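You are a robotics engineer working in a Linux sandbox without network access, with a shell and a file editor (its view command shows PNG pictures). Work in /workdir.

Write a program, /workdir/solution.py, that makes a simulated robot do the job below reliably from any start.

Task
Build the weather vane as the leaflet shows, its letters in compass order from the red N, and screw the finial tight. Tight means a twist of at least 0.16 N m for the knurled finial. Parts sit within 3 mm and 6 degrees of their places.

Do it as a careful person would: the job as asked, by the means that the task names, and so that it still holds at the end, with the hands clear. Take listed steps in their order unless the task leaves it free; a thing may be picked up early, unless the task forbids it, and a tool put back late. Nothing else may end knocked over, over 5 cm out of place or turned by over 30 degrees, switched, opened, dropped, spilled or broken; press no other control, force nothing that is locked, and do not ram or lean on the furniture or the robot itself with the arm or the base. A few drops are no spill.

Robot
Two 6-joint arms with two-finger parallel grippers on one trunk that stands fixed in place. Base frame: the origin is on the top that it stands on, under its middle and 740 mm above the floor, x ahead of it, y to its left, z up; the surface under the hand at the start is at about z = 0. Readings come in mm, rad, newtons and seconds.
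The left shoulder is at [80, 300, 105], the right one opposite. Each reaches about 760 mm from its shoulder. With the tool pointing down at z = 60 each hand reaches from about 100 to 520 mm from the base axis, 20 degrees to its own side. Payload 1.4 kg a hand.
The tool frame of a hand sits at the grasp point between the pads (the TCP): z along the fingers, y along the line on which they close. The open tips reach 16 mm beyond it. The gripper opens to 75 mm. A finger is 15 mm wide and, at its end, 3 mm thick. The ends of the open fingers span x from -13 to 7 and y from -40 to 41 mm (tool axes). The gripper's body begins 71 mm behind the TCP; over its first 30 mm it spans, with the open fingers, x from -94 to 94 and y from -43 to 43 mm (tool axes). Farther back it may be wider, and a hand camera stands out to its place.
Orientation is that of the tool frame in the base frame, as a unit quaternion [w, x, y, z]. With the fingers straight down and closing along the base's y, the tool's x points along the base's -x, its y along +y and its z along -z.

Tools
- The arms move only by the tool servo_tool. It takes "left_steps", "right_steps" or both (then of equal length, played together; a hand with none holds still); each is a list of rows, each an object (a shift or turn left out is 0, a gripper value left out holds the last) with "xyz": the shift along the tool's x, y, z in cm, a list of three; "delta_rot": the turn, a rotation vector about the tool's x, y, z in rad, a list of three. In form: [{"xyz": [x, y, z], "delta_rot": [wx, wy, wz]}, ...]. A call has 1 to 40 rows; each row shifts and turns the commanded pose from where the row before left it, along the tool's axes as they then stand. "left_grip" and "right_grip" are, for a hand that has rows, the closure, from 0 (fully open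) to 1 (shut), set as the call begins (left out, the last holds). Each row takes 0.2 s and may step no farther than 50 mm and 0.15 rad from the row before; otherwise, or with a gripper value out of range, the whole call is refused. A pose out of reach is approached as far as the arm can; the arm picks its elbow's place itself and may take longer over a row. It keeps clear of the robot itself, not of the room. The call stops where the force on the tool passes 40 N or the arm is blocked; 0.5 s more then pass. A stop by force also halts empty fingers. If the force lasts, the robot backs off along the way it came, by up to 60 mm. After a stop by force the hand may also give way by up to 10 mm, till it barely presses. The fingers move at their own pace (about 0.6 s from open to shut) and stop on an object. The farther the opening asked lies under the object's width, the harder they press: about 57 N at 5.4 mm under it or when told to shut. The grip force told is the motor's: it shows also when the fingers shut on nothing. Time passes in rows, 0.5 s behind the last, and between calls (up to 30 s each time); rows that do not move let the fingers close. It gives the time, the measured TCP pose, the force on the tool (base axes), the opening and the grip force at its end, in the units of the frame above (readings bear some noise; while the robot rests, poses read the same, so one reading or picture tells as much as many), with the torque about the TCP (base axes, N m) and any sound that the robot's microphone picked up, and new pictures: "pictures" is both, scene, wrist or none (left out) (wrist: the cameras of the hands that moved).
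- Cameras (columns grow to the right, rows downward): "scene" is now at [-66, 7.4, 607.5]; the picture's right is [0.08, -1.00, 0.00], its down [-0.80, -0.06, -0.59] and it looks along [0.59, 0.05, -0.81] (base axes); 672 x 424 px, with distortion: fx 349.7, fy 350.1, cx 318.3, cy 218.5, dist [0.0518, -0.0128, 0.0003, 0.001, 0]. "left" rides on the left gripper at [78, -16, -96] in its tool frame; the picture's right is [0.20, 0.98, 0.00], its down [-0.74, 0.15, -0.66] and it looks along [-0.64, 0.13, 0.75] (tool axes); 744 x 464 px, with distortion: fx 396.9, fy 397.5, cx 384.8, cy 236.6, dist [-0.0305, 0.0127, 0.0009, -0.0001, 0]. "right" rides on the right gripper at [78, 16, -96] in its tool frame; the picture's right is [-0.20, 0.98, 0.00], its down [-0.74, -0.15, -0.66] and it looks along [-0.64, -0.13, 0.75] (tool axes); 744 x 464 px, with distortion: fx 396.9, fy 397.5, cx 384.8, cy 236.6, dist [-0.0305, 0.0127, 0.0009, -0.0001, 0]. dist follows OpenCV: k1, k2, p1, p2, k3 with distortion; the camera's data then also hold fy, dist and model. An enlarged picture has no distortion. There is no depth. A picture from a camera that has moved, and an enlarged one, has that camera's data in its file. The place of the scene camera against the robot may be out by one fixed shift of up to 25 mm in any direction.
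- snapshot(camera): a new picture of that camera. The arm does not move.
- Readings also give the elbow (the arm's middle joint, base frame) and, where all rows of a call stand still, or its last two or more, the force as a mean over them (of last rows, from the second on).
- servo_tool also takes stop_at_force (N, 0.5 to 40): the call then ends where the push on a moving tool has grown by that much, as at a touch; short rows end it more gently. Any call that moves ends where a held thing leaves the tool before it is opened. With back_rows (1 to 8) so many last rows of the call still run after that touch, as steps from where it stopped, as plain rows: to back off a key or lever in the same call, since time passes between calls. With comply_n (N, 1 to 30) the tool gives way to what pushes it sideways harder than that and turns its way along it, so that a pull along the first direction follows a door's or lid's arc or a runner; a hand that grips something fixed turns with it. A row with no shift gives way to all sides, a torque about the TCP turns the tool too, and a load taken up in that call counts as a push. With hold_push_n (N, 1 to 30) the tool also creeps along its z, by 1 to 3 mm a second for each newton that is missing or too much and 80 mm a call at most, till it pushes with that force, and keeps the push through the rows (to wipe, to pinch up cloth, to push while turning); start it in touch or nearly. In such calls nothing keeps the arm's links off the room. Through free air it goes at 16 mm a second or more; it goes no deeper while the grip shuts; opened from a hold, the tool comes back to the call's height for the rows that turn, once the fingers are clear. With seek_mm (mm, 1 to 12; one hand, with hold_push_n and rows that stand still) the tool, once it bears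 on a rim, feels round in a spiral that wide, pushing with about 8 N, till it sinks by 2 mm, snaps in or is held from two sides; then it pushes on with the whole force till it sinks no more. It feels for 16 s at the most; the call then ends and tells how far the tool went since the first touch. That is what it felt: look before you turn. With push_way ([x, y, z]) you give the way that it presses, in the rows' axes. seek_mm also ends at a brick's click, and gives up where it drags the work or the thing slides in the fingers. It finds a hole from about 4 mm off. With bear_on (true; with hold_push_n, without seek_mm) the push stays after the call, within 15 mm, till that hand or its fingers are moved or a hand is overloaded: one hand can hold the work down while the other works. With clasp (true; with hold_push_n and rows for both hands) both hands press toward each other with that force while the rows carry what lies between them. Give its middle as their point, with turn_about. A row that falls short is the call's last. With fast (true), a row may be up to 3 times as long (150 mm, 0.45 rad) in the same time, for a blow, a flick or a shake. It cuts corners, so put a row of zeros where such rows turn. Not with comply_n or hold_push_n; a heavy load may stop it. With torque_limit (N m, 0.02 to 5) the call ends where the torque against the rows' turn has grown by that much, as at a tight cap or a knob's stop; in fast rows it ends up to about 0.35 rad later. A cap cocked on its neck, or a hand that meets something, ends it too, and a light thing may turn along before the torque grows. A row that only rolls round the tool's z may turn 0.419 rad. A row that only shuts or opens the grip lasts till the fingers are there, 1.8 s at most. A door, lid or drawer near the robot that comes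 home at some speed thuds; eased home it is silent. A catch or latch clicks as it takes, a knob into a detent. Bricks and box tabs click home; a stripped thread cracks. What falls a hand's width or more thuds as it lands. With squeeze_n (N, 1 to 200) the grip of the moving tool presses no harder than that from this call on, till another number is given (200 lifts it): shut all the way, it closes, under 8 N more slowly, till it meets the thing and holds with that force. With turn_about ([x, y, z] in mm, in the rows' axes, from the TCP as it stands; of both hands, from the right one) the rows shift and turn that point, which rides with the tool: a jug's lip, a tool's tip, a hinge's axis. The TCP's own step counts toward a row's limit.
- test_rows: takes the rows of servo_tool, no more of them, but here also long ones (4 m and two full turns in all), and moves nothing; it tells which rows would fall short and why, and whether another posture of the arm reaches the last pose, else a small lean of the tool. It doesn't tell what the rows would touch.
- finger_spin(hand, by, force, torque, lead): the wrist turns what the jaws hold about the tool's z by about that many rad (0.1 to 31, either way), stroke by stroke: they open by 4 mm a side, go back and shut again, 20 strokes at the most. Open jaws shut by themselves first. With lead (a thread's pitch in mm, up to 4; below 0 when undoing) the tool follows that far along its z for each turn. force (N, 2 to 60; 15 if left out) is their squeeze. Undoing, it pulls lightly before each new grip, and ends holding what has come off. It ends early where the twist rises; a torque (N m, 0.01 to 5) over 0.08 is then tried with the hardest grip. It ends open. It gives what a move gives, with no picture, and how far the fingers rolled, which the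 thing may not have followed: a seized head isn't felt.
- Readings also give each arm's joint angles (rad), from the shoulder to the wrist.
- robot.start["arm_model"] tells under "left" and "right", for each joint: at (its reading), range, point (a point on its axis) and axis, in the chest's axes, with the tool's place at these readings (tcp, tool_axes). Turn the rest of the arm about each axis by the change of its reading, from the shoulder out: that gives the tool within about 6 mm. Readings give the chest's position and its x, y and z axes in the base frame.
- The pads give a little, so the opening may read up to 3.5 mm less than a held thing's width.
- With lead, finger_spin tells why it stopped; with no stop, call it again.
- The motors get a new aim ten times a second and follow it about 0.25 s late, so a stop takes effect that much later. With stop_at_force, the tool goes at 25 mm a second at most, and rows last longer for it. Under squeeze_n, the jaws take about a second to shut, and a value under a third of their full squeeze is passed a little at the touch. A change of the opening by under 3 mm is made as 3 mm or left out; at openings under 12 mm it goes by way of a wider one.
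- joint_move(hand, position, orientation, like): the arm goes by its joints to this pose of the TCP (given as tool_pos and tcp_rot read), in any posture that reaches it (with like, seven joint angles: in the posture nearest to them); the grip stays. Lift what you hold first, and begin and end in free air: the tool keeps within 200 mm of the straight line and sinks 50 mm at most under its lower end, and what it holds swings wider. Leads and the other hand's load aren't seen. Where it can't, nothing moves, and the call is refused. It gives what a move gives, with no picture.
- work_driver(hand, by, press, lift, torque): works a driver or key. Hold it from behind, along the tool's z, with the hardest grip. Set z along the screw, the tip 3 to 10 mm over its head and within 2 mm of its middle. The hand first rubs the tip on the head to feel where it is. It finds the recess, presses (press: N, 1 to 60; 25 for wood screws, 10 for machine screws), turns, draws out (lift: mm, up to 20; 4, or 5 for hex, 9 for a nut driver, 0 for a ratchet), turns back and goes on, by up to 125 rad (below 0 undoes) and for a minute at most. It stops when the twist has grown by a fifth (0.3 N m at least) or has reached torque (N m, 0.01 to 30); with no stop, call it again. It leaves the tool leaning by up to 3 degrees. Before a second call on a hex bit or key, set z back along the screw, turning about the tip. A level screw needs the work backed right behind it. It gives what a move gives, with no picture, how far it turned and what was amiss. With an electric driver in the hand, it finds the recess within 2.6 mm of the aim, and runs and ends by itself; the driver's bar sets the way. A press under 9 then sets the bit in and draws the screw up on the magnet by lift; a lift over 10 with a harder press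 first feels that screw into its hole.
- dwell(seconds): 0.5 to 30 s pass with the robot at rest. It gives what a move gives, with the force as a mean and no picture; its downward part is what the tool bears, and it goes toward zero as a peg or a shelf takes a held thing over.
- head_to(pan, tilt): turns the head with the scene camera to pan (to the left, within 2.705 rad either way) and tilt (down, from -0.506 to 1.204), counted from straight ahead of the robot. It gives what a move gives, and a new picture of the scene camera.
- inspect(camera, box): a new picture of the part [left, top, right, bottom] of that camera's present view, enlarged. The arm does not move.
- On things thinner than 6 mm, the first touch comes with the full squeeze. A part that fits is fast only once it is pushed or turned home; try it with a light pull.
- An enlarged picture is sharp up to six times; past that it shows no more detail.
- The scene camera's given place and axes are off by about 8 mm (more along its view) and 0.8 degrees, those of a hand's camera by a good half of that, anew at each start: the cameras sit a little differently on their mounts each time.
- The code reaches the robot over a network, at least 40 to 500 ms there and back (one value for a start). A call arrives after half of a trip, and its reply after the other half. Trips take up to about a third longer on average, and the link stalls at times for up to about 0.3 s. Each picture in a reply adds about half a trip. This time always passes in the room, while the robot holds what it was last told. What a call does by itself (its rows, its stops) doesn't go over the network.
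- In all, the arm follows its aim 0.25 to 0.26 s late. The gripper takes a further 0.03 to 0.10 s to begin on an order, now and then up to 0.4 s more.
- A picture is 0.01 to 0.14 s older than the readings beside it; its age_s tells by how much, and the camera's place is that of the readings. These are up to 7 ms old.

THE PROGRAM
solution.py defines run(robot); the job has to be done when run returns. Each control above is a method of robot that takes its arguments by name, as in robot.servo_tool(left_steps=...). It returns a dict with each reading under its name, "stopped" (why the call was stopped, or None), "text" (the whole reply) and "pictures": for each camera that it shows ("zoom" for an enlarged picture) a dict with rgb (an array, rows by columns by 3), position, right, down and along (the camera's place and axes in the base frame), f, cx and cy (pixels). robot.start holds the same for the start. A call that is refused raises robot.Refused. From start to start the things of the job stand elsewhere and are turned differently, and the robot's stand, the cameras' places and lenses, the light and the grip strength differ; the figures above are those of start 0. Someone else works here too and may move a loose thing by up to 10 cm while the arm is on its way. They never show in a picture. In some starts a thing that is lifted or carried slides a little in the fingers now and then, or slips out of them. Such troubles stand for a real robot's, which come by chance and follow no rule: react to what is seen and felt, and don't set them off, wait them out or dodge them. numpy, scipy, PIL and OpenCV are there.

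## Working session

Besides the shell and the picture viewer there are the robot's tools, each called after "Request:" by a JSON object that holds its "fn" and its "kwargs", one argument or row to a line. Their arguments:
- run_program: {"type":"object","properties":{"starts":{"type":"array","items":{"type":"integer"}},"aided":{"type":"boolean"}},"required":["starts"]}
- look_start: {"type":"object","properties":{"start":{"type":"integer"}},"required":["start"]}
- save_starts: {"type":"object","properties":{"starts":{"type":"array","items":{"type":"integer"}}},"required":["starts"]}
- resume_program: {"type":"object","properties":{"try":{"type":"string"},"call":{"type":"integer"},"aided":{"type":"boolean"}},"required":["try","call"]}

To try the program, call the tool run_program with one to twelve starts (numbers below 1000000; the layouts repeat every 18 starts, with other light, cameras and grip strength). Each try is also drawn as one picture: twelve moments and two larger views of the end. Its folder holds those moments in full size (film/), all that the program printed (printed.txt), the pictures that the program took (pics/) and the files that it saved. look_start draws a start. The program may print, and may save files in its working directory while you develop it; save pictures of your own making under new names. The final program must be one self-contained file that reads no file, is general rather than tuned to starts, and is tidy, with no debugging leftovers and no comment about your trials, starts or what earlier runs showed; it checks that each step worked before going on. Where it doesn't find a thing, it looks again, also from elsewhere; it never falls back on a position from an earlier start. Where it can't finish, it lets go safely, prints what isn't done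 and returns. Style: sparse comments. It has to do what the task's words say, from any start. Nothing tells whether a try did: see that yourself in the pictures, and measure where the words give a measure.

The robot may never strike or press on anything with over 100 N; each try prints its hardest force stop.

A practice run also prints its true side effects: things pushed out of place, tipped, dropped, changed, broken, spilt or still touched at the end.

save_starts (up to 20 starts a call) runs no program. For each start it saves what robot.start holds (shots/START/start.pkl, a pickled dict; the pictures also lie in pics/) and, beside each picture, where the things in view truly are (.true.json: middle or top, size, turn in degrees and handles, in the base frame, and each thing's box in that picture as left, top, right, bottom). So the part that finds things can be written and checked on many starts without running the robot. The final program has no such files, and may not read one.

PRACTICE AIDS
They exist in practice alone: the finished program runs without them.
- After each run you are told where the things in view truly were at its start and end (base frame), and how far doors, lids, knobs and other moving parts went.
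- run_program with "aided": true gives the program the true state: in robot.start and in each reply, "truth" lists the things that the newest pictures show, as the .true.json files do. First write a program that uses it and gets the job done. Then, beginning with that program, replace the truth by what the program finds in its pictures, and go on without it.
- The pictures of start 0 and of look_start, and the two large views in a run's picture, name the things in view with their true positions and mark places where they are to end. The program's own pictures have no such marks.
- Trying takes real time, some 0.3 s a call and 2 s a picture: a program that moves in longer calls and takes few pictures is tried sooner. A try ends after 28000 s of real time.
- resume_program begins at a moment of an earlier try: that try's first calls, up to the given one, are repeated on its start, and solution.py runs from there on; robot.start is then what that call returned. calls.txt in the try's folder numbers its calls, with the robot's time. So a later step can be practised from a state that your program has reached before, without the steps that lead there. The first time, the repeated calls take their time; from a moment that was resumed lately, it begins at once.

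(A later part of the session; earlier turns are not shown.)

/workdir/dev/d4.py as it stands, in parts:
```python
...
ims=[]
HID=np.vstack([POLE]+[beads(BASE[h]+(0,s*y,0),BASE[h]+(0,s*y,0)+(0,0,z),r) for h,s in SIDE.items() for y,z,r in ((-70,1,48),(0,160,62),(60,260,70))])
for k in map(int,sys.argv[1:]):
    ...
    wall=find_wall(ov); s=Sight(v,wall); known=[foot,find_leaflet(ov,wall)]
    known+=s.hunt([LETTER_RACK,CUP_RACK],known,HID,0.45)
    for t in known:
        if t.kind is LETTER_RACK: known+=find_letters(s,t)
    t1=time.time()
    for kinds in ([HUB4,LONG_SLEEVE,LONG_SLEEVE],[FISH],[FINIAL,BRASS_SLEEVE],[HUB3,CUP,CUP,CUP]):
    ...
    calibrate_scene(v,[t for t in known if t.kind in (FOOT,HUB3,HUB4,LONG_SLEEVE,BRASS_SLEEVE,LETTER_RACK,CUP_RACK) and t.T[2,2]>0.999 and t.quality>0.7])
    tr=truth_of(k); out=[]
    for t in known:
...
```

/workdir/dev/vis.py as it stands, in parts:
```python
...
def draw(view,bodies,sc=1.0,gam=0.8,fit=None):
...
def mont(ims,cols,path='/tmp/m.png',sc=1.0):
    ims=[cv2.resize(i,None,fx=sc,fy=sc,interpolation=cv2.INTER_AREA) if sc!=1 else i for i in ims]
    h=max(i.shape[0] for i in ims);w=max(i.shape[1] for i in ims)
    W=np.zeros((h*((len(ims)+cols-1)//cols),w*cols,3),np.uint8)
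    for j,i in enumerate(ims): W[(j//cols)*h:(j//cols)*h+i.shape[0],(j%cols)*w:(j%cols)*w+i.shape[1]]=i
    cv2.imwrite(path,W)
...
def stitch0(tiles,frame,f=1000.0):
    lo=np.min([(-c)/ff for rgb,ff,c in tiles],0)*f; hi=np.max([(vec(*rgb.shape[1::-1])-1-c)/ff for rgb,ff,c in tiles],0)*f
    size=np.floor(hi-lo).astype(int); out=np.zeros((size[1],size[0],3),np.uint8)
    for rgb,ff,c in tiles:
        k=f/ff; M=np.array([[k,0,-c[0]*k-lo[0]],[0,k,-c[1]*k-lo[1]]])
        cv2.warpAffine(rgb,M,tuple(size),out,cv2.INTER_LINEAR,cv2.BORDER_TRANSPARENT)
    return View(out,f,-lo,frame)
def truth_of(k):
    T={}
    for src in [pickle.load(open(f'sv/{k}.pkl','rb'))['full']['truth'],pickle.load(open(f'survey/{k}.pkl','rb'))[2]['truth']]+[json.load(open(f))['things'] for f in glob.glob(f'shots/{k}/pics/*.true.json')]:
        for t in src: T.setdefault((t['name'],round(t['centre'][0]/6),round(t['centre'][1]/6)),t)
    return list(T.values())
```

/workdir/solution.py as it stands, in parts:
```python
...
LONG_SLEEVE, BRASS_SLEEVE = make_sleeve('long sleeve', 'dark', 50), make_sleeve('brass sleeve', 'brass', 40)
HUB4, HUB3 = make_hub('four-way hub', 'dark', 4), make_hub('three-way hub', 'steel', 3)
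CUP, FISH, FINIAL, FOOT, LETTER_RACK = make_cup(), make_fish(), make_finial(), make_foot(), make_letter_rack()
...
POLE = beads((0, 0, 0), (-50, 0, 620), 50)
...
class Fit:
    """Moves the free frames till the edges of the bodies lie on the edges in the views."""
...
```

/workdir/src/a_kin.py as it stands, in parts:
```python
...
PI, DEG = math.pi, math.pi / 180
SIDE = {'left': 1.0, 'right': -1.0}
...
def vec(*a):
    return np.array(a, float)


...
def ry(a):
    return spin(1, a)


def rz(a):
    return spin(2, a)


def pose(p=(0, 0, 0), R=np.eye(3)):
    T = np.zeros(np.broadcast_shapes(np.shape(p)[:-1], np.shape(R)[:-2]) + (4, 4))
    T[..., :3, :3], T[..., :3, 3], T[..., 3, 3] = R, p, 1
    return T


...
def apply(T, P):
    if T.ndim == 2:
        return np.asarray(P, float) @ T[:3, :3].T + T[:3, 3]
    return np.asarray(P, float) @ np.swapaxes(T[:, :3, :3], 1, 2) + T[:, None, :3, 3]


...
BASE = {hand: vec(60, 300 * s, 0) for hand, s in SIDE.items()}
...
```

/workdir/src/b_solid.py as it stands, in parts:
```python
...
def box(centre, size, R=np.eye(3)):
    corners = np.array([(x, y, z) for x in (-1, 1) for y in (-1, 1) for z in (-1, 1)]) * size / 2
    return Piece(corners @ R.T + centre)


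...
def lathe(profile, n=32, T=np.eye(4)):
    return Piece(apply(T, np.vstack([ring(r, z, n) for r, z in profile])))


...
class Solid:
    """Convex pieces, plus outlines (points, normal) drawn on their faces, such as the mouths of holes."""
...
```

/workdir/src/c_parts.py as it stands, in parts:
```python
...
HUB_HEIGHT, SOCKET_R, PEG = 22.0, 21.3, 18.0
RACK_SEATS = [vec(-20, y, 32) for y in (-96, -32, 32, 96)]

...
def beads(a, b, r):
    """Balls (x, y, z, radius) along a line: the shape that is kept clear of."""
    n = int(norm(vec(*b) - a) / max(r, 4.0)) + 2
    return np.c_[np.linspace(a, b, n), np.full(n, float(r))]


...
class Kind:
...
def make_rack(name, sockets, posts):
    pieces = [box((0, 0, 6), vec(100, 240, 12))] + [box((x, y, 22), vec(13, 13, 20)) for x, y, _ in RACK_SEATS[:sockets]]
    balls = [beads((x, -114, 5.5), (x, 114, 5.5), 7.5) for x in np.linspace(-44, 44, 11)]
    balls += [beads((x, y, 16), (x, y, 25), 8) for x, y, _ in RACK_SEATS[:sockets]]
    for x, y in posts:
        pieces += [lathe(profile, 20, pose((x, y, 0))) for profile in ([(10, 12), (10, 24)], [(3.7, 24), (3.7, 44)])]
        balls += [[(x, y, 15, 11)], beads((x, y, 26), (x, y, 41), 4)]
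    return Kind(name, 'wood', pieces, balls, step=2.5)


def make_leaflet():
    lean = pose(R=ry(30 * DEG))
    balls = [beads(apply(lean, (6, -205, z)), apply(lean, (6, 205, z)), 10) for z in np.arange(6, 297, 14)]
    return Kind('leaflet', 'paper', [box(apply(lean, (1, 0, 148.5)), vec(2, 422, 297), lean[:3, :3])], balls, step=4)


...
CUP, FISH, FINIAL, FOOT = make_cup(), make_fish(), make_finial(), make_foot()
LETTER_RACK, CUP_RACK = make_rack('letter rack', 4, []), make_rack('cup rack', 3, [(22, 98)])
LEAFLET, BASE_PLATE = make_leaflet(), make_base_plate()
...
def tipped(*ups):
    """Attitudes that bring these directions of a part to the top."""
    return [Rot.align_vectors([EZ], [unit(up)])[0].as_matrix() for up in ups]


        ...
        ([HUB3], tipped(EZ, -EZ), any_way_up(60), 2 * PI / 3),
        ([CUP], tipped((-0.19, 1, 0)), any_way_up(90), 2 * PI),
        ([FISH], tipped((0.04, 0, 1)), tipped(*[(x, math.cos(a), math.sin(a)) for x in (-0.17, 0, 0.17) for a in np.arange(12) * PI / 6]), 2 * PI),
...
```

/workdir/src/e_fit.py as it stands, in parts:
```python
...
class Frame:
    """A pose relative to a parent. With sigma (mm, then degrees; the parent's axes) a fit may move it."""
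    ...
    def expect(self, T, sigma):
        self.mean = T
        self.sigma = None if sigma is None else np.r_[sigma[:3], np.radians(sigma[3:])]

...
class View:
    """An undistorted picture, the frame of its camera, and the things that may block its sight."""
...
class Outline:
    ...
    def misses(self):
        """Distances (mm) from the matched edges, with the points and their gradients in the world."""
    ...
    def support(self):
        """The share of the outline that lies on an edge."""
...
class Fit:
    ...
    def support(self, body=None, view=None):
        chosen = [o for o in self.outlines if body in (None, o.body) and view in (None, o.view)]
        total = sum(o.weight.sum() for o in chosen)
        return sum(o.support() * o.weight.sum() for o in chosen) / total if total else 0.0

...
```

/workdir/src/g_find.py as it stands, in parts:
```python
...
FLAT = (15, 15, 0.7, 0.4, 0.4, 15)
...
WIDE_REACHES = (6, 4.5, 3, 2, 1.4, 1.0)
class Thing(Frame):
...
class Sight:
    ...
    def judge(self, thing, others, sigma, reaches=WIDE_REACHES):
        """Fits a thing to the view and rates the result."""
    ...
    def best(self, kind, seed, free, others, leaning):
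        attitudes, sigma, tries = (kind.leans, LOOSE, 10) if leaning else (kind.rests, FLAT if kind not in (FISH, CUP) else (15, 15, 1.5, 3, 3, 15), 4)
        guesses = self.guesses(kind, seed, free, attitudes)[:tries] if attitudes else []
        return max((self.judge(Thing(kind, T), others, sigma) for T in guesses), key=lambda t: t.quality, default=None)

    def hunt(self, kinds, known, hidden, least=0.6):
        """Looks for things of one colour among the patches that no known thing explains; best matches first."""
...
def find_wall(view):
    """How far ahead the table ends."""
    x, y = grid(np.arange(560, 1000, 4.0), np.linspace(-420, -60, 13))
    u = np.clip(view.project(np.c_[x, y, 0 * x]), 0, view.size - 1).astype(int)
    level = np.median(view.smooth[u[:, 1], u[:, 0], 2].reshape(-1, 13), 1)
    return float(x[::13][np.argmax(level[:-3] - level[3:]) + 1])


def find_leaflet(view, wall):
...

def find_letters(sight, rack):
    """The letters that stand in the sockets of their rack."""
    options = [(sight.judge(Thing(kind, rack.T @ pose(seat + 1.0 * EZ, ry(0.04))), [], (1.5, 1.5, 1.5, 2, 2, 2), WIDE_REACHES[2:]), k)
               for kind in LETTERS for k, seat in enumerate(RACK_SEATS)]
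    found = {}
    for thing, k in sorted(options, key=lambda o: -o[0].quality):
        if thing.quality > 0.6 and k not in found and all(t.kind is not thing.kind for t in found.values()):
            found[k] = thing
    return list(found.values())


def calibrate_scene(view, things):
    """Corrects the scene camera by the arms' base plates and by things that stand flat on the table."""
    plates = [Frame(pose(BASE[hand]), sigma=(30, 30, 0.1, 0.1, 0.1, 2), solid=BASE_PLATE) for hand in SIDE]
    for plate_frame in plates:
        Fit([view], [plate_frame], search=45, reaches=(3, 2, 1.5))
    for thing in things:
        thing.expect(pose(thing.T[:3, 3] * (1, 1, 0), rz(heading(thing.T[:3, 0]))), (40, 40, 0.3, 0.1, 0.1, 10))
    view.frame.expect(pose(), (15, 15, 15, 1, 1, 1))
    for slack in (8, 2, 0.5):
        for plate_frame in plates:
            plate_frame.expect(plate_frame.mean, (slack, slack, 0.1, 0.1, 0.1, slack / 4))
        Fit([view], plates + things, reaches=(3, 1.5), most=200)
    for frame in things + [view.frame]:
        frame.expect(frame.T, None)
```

View /tmp/m.png

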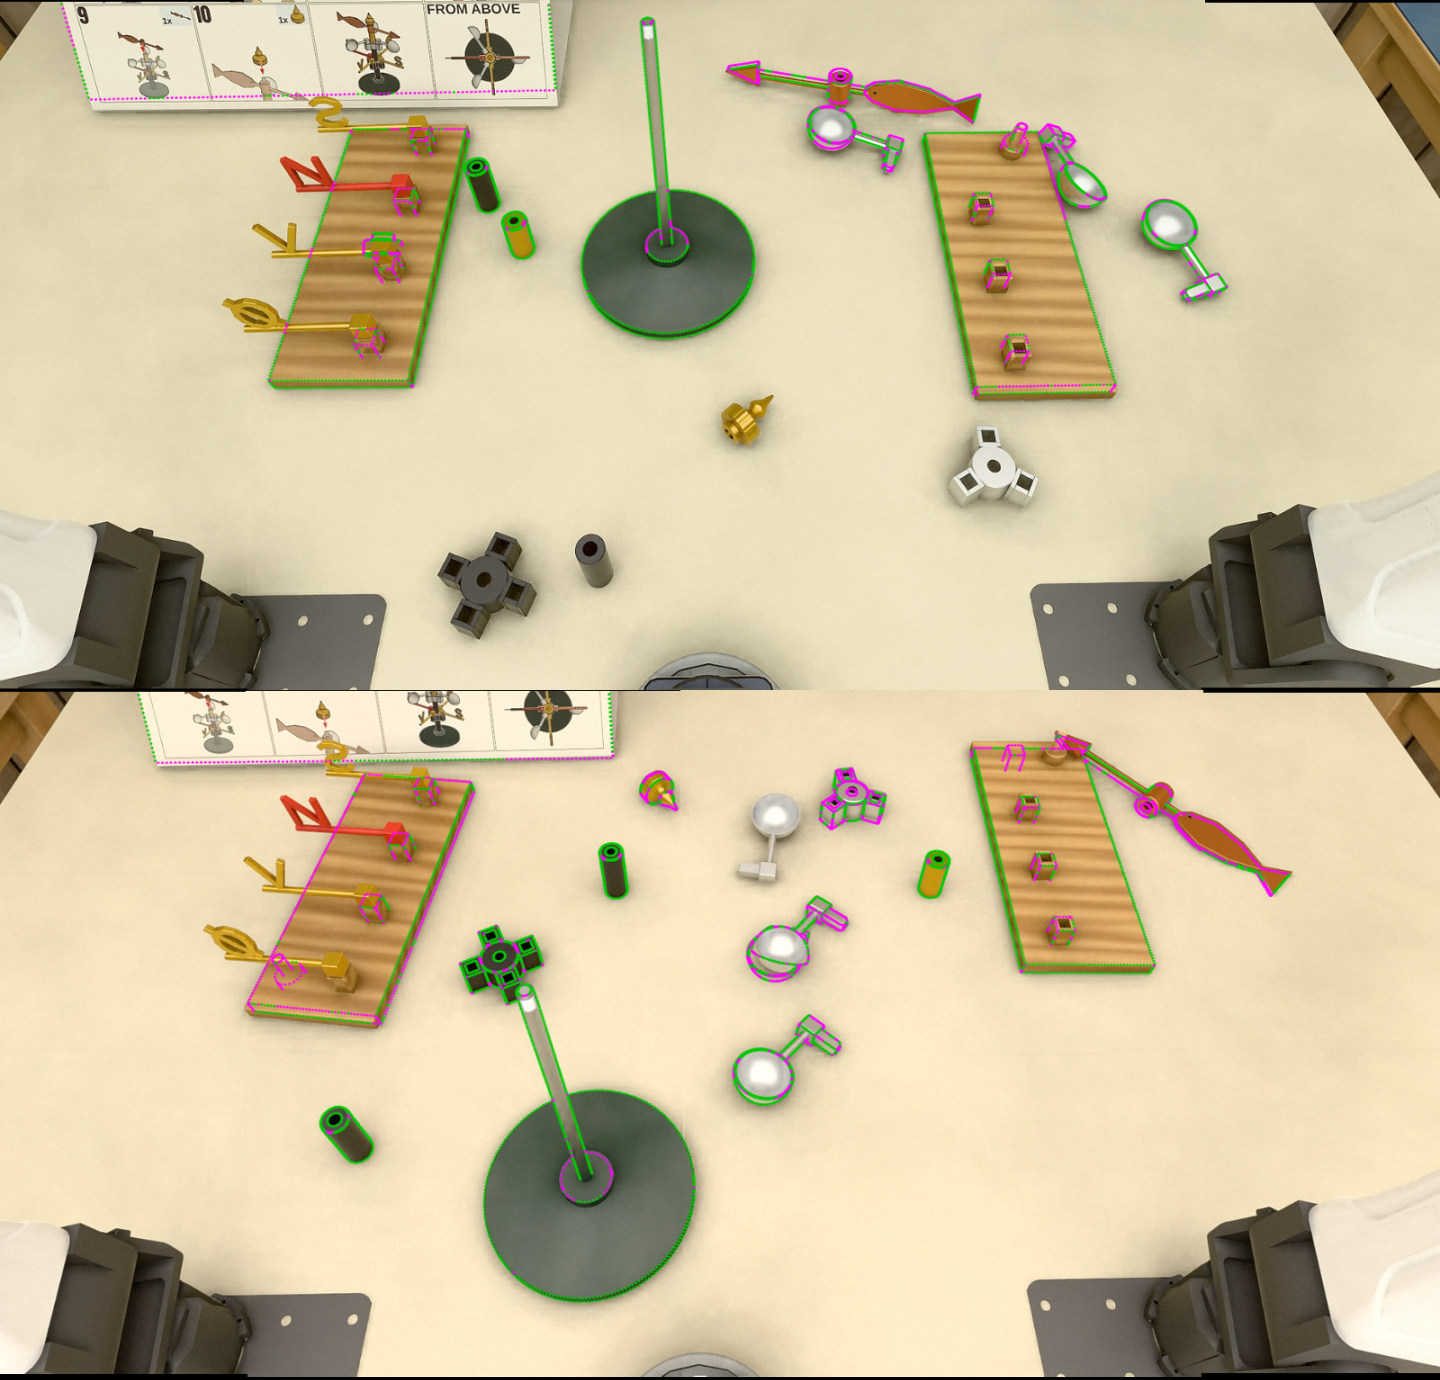

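```bash
cd /workdir; cat >> dev/vis.py <<'EOF'
def tune(p,st,cost,n=8):
    p=np.array(p,float); st=np.array(st,float); best=cost(p)
    for it in range(n):
        for j in range(len(p)):
            for s in (1,-1):
                moved=False
                while st[j]:
                    q=p.copy(); q[j]+=s*st[j]; c=cost(q)
                    if c<best-1e-4: p,best,moved=q,c,True
                    else: break
                if moved: break
        best=cost(p); st*=0.75
    print(round(best,4),p,flush=True); return p
def miss_cost(F,cap=1.0):
    return np.mean([np.average(np.where(o.found>0,np.minimum(abs(o.misses()[0]),cap),cap),weights=o.weight) for o in F.outlines if len(o.P)])
EOF
cat > dev/d5.py <<'EOF'
exec(open('/workdir/dev/vis.py').read())
cams=pickle.load(open('dev/cams.pkl','rb'))
V={};OV={}
K={k.name:k for k in [LONG_SLEEVE,BRASS_SLEEVE,HUB4,FOOT,HUB3]}; K['weather vane foot']=FOOT
for k in (4,5,6,7,8,9,11,14,16):
    d=pickle.load(open(f'sv/{k}.pkl','rb')); cam=Frame(cams[k].copy(),sigma=(5,5,5,1,1,1)); V[k]=v=stitch0(d['tiles'],cam)
    B=[Frame(pose((*t['centre'][:2],0),rz(t['yaw']*DEG)),solid=K[t['name']].solid,sigma=(.4,.4,.01,.01,.01,1)) for t in truth_of(k) if t['name'] in K]
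    P=[Frame(pose(BASE[h]),solid=BASE_PLATE) for h in SIDE]
    F=Fit([v],B+P,reaches=(3,2,1.5,1)); print(k,[round(F.support(b),2) for b in B+P]); cam.expect(cam.T,None); cams[k]=cam.T
    p=d['full']['pictures']['scene']; Km=np.array([[p['f'],0,p['cx']],[0,p['fy'],p['cy']],[0,0,1]]); OV[k]=View(cv2.undistort(p['rgb'],Km,np.array(p['dist'])),p['f'],(p['cx'],p['cy']),cam)
pickle.dump(cams,open('dev/cams.pkl','wb'))
for name in ('wind cup rack','letter rack'):
    pairs=[(V[k],Frame(pose((*t['centre'][:2],0),rz(t['yaw']*DEG)),sigma=(1,1,.01,.01,.01,1))) for k in V for t in truth_of(k) if t['name']==name]
    def cost(p):
        w,l,t,sx,sw,top,px,py,ph=p
        pcs=[box((0,0,t/2),vec(w,l,t))]+[box((sx,y,(top+t)/2),vec(sw,sw,top-t)) for y in (-96,-32,32,96)[:4 if name[0]=='l' else 3]]
        if name[0]=='w': pcs+=[lathe(pr,20,pose((px,py,0))) for pr in ([(10,t),(10,ph)],[(3.7,ph),(3.7,44)])]
        so=Solid(pcs,step=2.5)
        for v,f in pairs: f.solid=so
        return miss_cost(Fit(None,[],pairs=pairs,reaches=(3,2),most=300),2.5)
    print(name,len(pairs)); tune([100,240,10,-20,13,32,22,98,22],[1,2,1,.5,.5,1,1,1,1],cost,5)
# leaflet
fr={k:find_leaflet(OV[k],find_wall(OV[k])) for k in V}
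for f in fr.values(): f.expect(f.T,(30,30,.01,.01,.01,8))
def cost(p,show=False):
    w,h,a,z0=p; lean=pose((0,0,z0),ry(a*DEG)); so=Solid([box(apply(lean,(1,0,h/2)),vec(2,w,h),lean[:3,:3])],step=4)
    for f in fr.values(): f.solid=so
    return miss_cost(Fit(None,[],pairs=[(W[k],fr[k]) for k in V for W in (V,OV)],reaches=(12,8,5),most=150),8)
for a in (20,25,30,35): 
  for h in (297,): p=tune([422,h,a,1],[2,5,1.5,0],cost,4)
mont([draw(OV[k],[fr[k]],2)[:480,:720] for k in (5,9,14,16)],2)
EOF
python dev/d5.py
```

```text
4 [np.float64(0.73), np.float64(0.88), np.float64(0.71), np.float64(0.92), np.float64(0.31), np.float64(0.94), np.float64(0.45), np.float64(0.45)]
5 [np.float64(0.82), np.float64(0.92), np.float64(0.84), np.float64(0.93), np.float64(0.37), np.float64(0.92), np.float64(0.51), np.float64(0.51)]
6 [np.float64(0.84), np.float64(0.88), np.float64(0.68), np.float64(0.93), np.float64(0.36), np.float64(0.97), np.float64(0.48), np.float64(0.46)]
7 [np.float64(0.83), np.float64(0.92), np.float64(0.69), np.float64(0.96), np.float64(0.38), np.float64(0.93), np.float64(0.47), np.float64(0.47)]
8 [np.float64(0.82), np.float64(0.88), np.float64(0.69), np.float64(0.94), np.float64(0.35), np.float64(0.95), np.float64(0.51), np.float64(0.53)]
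9 [np.float64(0.86), np.float64(0.91), np.float64(0.74), np.float64(0.93), np.float64(0.33), np.float64(0.92), np.float64(0.47), np.float64(0.47)]
11 [np.float64(0.85), np.float64(0.94), np.float64(0.66), np.float64(0.85), np.float64(0.4), np.float64(0.91), np.float64(0.52), np.float64(0.51)]
14 [np.float64(0.61), np.float64(0.93), np.float64(0.7), np.float64(0.92), np.float64(0.29), np.float64(0.92), np.float64(0.45), np.float64(0.49)]
16 [np.float64(0.84), np.float64(0.94), np.float64(0.75), np.float64(0.94), np.float64(0.34), np.float64(0.92), np.float64(0.29), np.float64(0.48)]
wind cup rack 5
0.6391 [ 99.32 243.34  11.   -19.5   14.3   30.58  18.94  96.25  22.  ]
letter rack 6
0.701 [ 99.25 243.16  10.75 -19.61  13.    29.51  23.07 100.17  22.42]
1.033 [408.  297.   27.5   1. ]
0.7038 [417.5 297.   29.5   1. ]
0.681 [418. 297.  30.   1.]
1.1721 [420. 302.  35.   1.]
```

View /tmp/m.png

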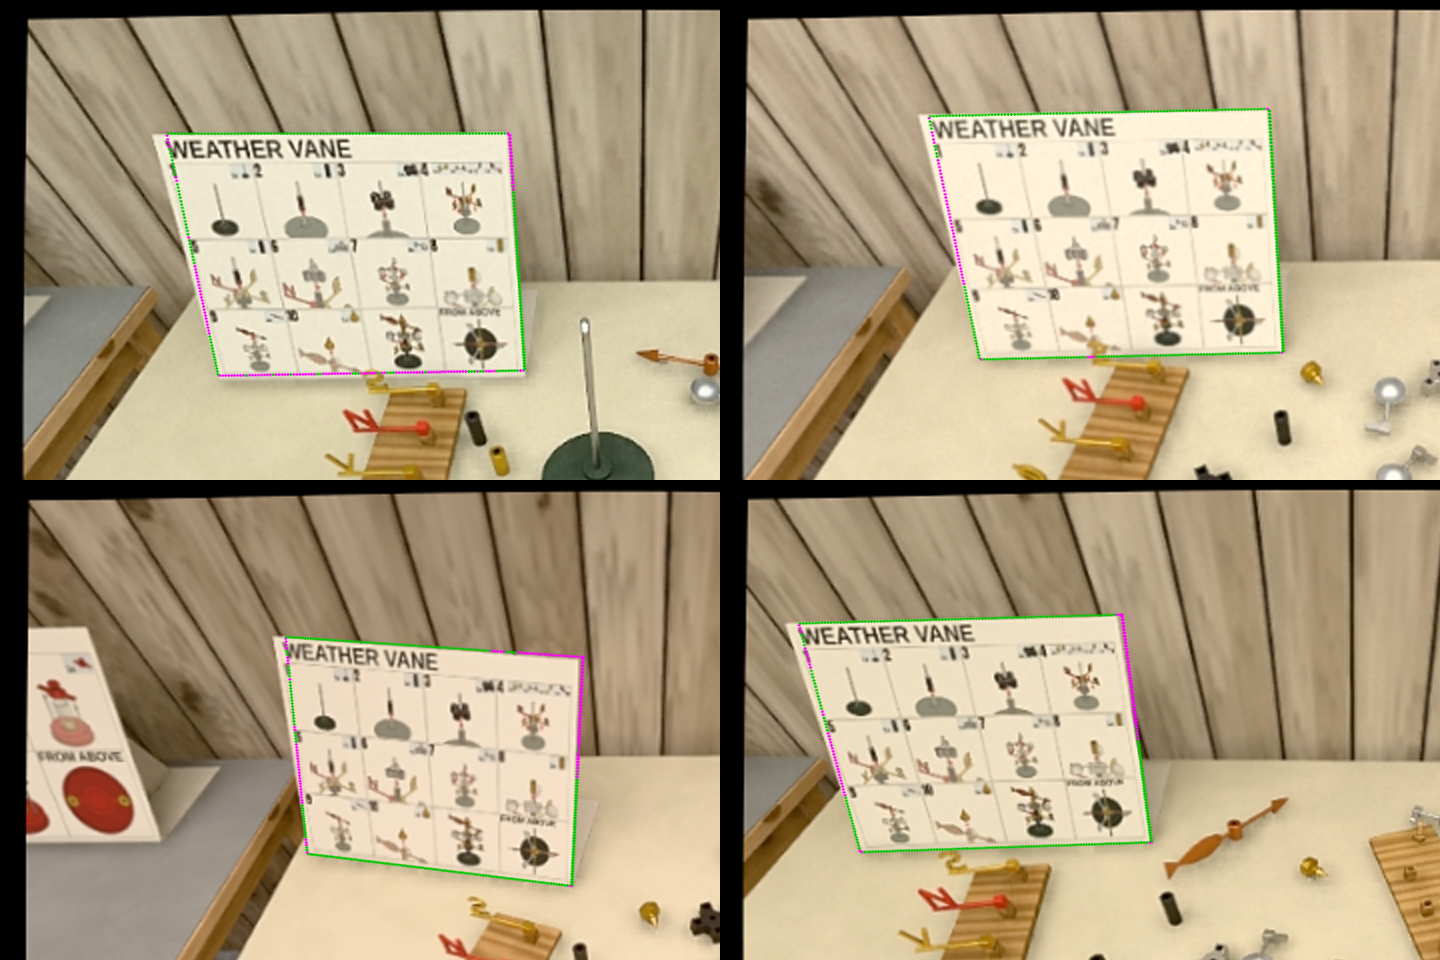

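```bash
cd /workdir; python - <<'EOF'
s=open('src/c_parts.py').read()
s=s.replace("tipped((-0.19, 1, 0))","tipped((0.2, 1, 0))")
s=s.replace("vec(-20, y, 32)","vec(-20, y, 30)")
s=s.replace("[box((0, 0, 6), vec(100, 240, 12))] + [box((x, y, 22), vec(13, 13, 20))","[box((0, 0, 5.25), vec(99.5, 243.5, 10.5))] + [box((x, y, 20), vec(14, 14, 20))")
s=s.replace("beads((x, -114, 5.5), (x, 114, 5.5), 7.5)","beads((x, -116, 4), (x, 116, 4), 7.5)").replace("beads((x, y, 16), (x, y, 25), 8)","beads((x, y, 15), (x, y, 23), 8.3)")
s=s.replace("[(10, 12), (10, 24)], [(3.7, 24), (3.7, 44)]","[(10, 10), (10, 22)], [(3.7, 22), (3.7, 44)]").replace("[(22, 98)]","[(20, 96)]")
s=s.replace("""    return Kind('leaflet', 'paper', [box(apply(lean, (1, 0, 148.5)), vec(2, 422, 297), lean[:3, :3])], balls, step=4)""",
"""    border = apply(lean, [(0, -202, 10), (0, 202, 10), (0, 202, 262), (0, -202, 262)])
    return Kind('leaflet', 'paper', [box(apply(lean, (1, 0, 149.5)), vec(2, 419, 297), lean[:3, :3])], balls, [(border, -lean[:3, 0])], 4)""")
open('src/c_parts.py','w').write(s)
s=open('src/g_find.py').read()
a=s.index('def find_letters'); b=s.index('def calibrate_scene')
s=s[:a]+'''def letters_in(sight, T):
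    """The letters that stand in the sockets of a rack at pose T."""
    options = [(sight.judge(Thing(kind, T @ pose(seat, ry(0.04))), [], (2, 2, 1.5, 2, 2, 2), WIDE_REACHES[1:]), k)
               for kind in LETTERS for k, seat in enumerate(RACK_SEATS)]
    found = {}
    for thing, k in sorted(options, key=lambda o: -o[0].quality):
        if thing.quality > 0.55 and k not in found and all(t.kind is not thing.kind for t in found.values()):
            found[k] = thing
    return list(found.values())


def find_racks(sight, known, hidden):
    """Both racks, and the letters in the one that holds them."""
    racks = sight.hunt([CUP_RACK, CUP_RACK], known, hidden, 0.4)
    options = [(letters_in(sight, T), T, rack) for rack in racks for T in (rack.T, rack.T @ pose(R=rz(PI)))]
    letters, T, rack = max(options, key=lambda o: sum(t.quality for t in o[0]), default=([], None, None))
    if letters:
        racks[racks.index(rack)] = sight.judge(Thing(LETTER_RACK, T), letters, FLAT)
    return racks + letters


'''+s[b:]
s=s.replace("(15, 15, 1.5, 3, 3, 15), 4)","(15, 15, 1.5, 3, 3, 15), 6)")
open('src/g_find.py','w').write(s)
s=open('dev/d4.py').read()
s=s.replace("HID=np.vstack([POLE]+","HID=np.vstack([POLE[:2]]+")
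s=s.replace("""    known+=s.hunt([LETTER_RACK,CUP_RACK],known,HID,0.45)
    for t in known:
        if t.kind is LETTER_RACK: known+=find_letters(s,t)
""","    known+=find_racks(s,known,HID)\n")
s=s.replace("    tr=truth_of(k)","    for t in known[2:]:\n        if t.T[2,2]<0.999 or t.kind in LETTERS: s.judge(t,known,(5,5,2,3,3,3),(3,2,1.4,1))\n    tr=truth_of(k)")
open('dev/d4.py','w').write(s)
EOF
(python dev/d4.py 0 1 2 3 4 5 6 7 8 > /tmp/a.txt & python dev/d4.py 9 10 11 12 13 14 15 16 17 > /tmp/b.txt; wait); cat /tmp/a.txt /tmp/b.txt
```

```text
0 12 wall 776.0 3+12s foot 0.91/3 leafl 0.80 cup r 0.80 cup r 0.65 long  0.96 four- 0.62/3 brass 0.92 finia 0.75 wind  0.66/250 three 0.76/7 wind  0.66/259 wind  0.62
1 18 wall 780.0 3+11s foot 0.78/4 leafl 0.79 cup r 0.71/5 lette 0.76 north 0.77 west  0.73/3 east  0.76 south 0.71 long  1.00 long  0.92 four- 0.70 fish  0.81/10 brass 0.96 finia 0.73 wind  0.83 wind  0.82 wind  0.75/16 three 0.72
2 16 wall 724.0 3+9s foot 0.85 leafl 0.85 cup r 0.76 lette 0.81/4 east  0.73/3 north 0.71/3 west  0.74/3 south 0.65/3 long  0.95 long  0.91 four- 0.71/7 brass 0.96 wind  0.78 three 0.72/6 wind  0.74 wind  0.73/6
3 13 wall 776.0 2+9s foot 0.90 leafl 0.85 cup r 0.86/3 cup r 0.64/629 long  0.94 long  0.93/8 four- 0.84 fish  0.81/4 brass 0.95 wind  0.31 wind  0.78 wind  0.68 three 0.42
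4 18 wall 776.0 2+7s foot 0.83 leafl 0.77 cup r 0.84/3 lette 0.82 north 0.76 east  0.73 south 0.70 west  0.70 long  0.94 long  0.90 four- 0.80 fish  0.80 brass 0.97 finia 0.74 wind  0.83 three 0.77/6 wind  0.59 wind  0.71
5 16 wall 728.0 2+13s foot 0.89/4 leafl 0.76 cup r 0.77 lette 0.76/3 north 0.72/4 west  0.73/4 long  0.97 long  0.93 four- 0.83 fish  0.83/9 brass 0.93 finia 0.71 wind  0.77 three 0.71 wind  0.71 wind  0.64
6 16 wall 772.0 3+11s foot 0.86 leafl 0.85 lette 0.85 cup r 0.56/10 west  0.88/4 north 0.74/3 east  0.72/3 south 0.64/3 four- 0.76 fish  0.82/7 brass 0.97 finia 0.78 wind  0.85 three 0.71/7 wind  0.72 wind  0.71/9
7 17 wall 776.0 2+9s foot 0.88/4 leafl 0.75 cup r 0.84 lette 0.78/4 north 0.74/5 west  0.77/3 south 0.70/6 long  0.96 long  0.93 four- 0.73 fish  0.81/5 brass 0.95 finia 0.68 wind  0.83 wind  0.74/5 wind  0.73 three 0.68
8 13 wall 720.0 3+11s foot 0.83 leafl 0.74 cup r 0.79 cup r 0.61 long  0.95 four- 0.27/777 long  0.88/7 brass 0.96/4 finia 0.69 wind  0.80 wind  0.74 three 0.70/5 wind  0.43
9 17 wall 776.0 2+9s foot 0.87/3 leafl 0.76 cup r 0.85 lette 0.77/3 east  0.69/4 north 0.68/4 west  0.71/4 long  0.94 long  0.94 four- 0.77 fish  0.87/11 brass 0.95 finia 0.84 wind  0.78 wind  0.77 wind  0.73/241 three 0.64
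10 18 wall 732.0 3+10s foot 0.85/3 leafl 0.87 cup r 0.78/3 lette 0.81 west  0.81/4 east  0.71/3 north 0.69 south 0.44/3 long  0.93 long  0.93 four- 0.82 fish  0.39/4 brass 0.93 finia 0.78 wind  0.77 wind  0.73 three 0.69/6 wind  0.63
11 17 wall 780.0 3+13s foot 0.90/3 leafl 0.73 cup r 0.87 lette 0.80/3 west  0.82/4 east  0.74/4 north 0.70/3 south 0.66 long  0.95 long  0.93 four- 0.75 brass 0.93 finia 0.69 wind  0.73 wind  0.71 three 0.69/385 wind  0.60/3
12 17 wall 776.0 3+8s foot 0.85/3 leafl 0.84 cup r 0.72 lette 0.79 west  0.79 north 0.71/3 east  0.67/4 south 0.68 long  0.93 four- 0.84/3 fish  0.68 brass 0.95 finia 0.74 wind  0.83 wind  0.84 wind  0.77/293 three 0.67/292
13 14 wall 728.0 3+14s foot 0.89/3 leafl 0.78 cup r 0.75/3 cup r 0.66/522 long  0.95 long  0.93 four- 0.79 fish  0.53/7 brass 0.93 finia 0.69/4 three 0.73/7 wind  0.58 wind  0.47/3 wind  0.29/11
14 16 wall 776.0 3+13s foot 0.88/3 leafl 0.76 cup r 0.85/3 lette 0.82 west  0.84/3 north 0.72 east  0.73/3 south 0.62 four- 0.77/5 fish  0.84/4 brass 0.94 finia 0.85 wind  0.45/34 wind  0.76 wind  0.59/5 three 0.37/6
15 17 wall 776.0 3+15s foot 0.84/5 leafl 0.81 cup r 0.75 lette 0.76 north 0.69/5 south 0.66/5 west  0.65/5 long  0.95 long  0.95 four- 0.62 fish  0.77/5 brass 0.93 finia 0.76 wind  0.75/4 wind  0.69/3 wind  0.71 three 0.63/8
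16 15 wall 772.0 3+9s foot 0.86/3 leafl 0.78 cup r 0.88/3 lette 0.73/3 south 0.32 long  0.95/3 long  0.95 four- 0.76 fish  0.80 brass 0.95 finia 0.71 wind  0.82 wind  0.78 three 0.72/7 wind  0.56/311
17 15 wall 772.0 2+11s foot 0.89/3 leafl 0.72 cup r 0.81 lette 0.76/5 north 0.70/5 west  0.66/5 south 0.65/7 long  0.94 long  0.94 four- 0.71 brass 0.92 finia 0.79 wind  0.80 wind  0.75 wind  0.70/4
```

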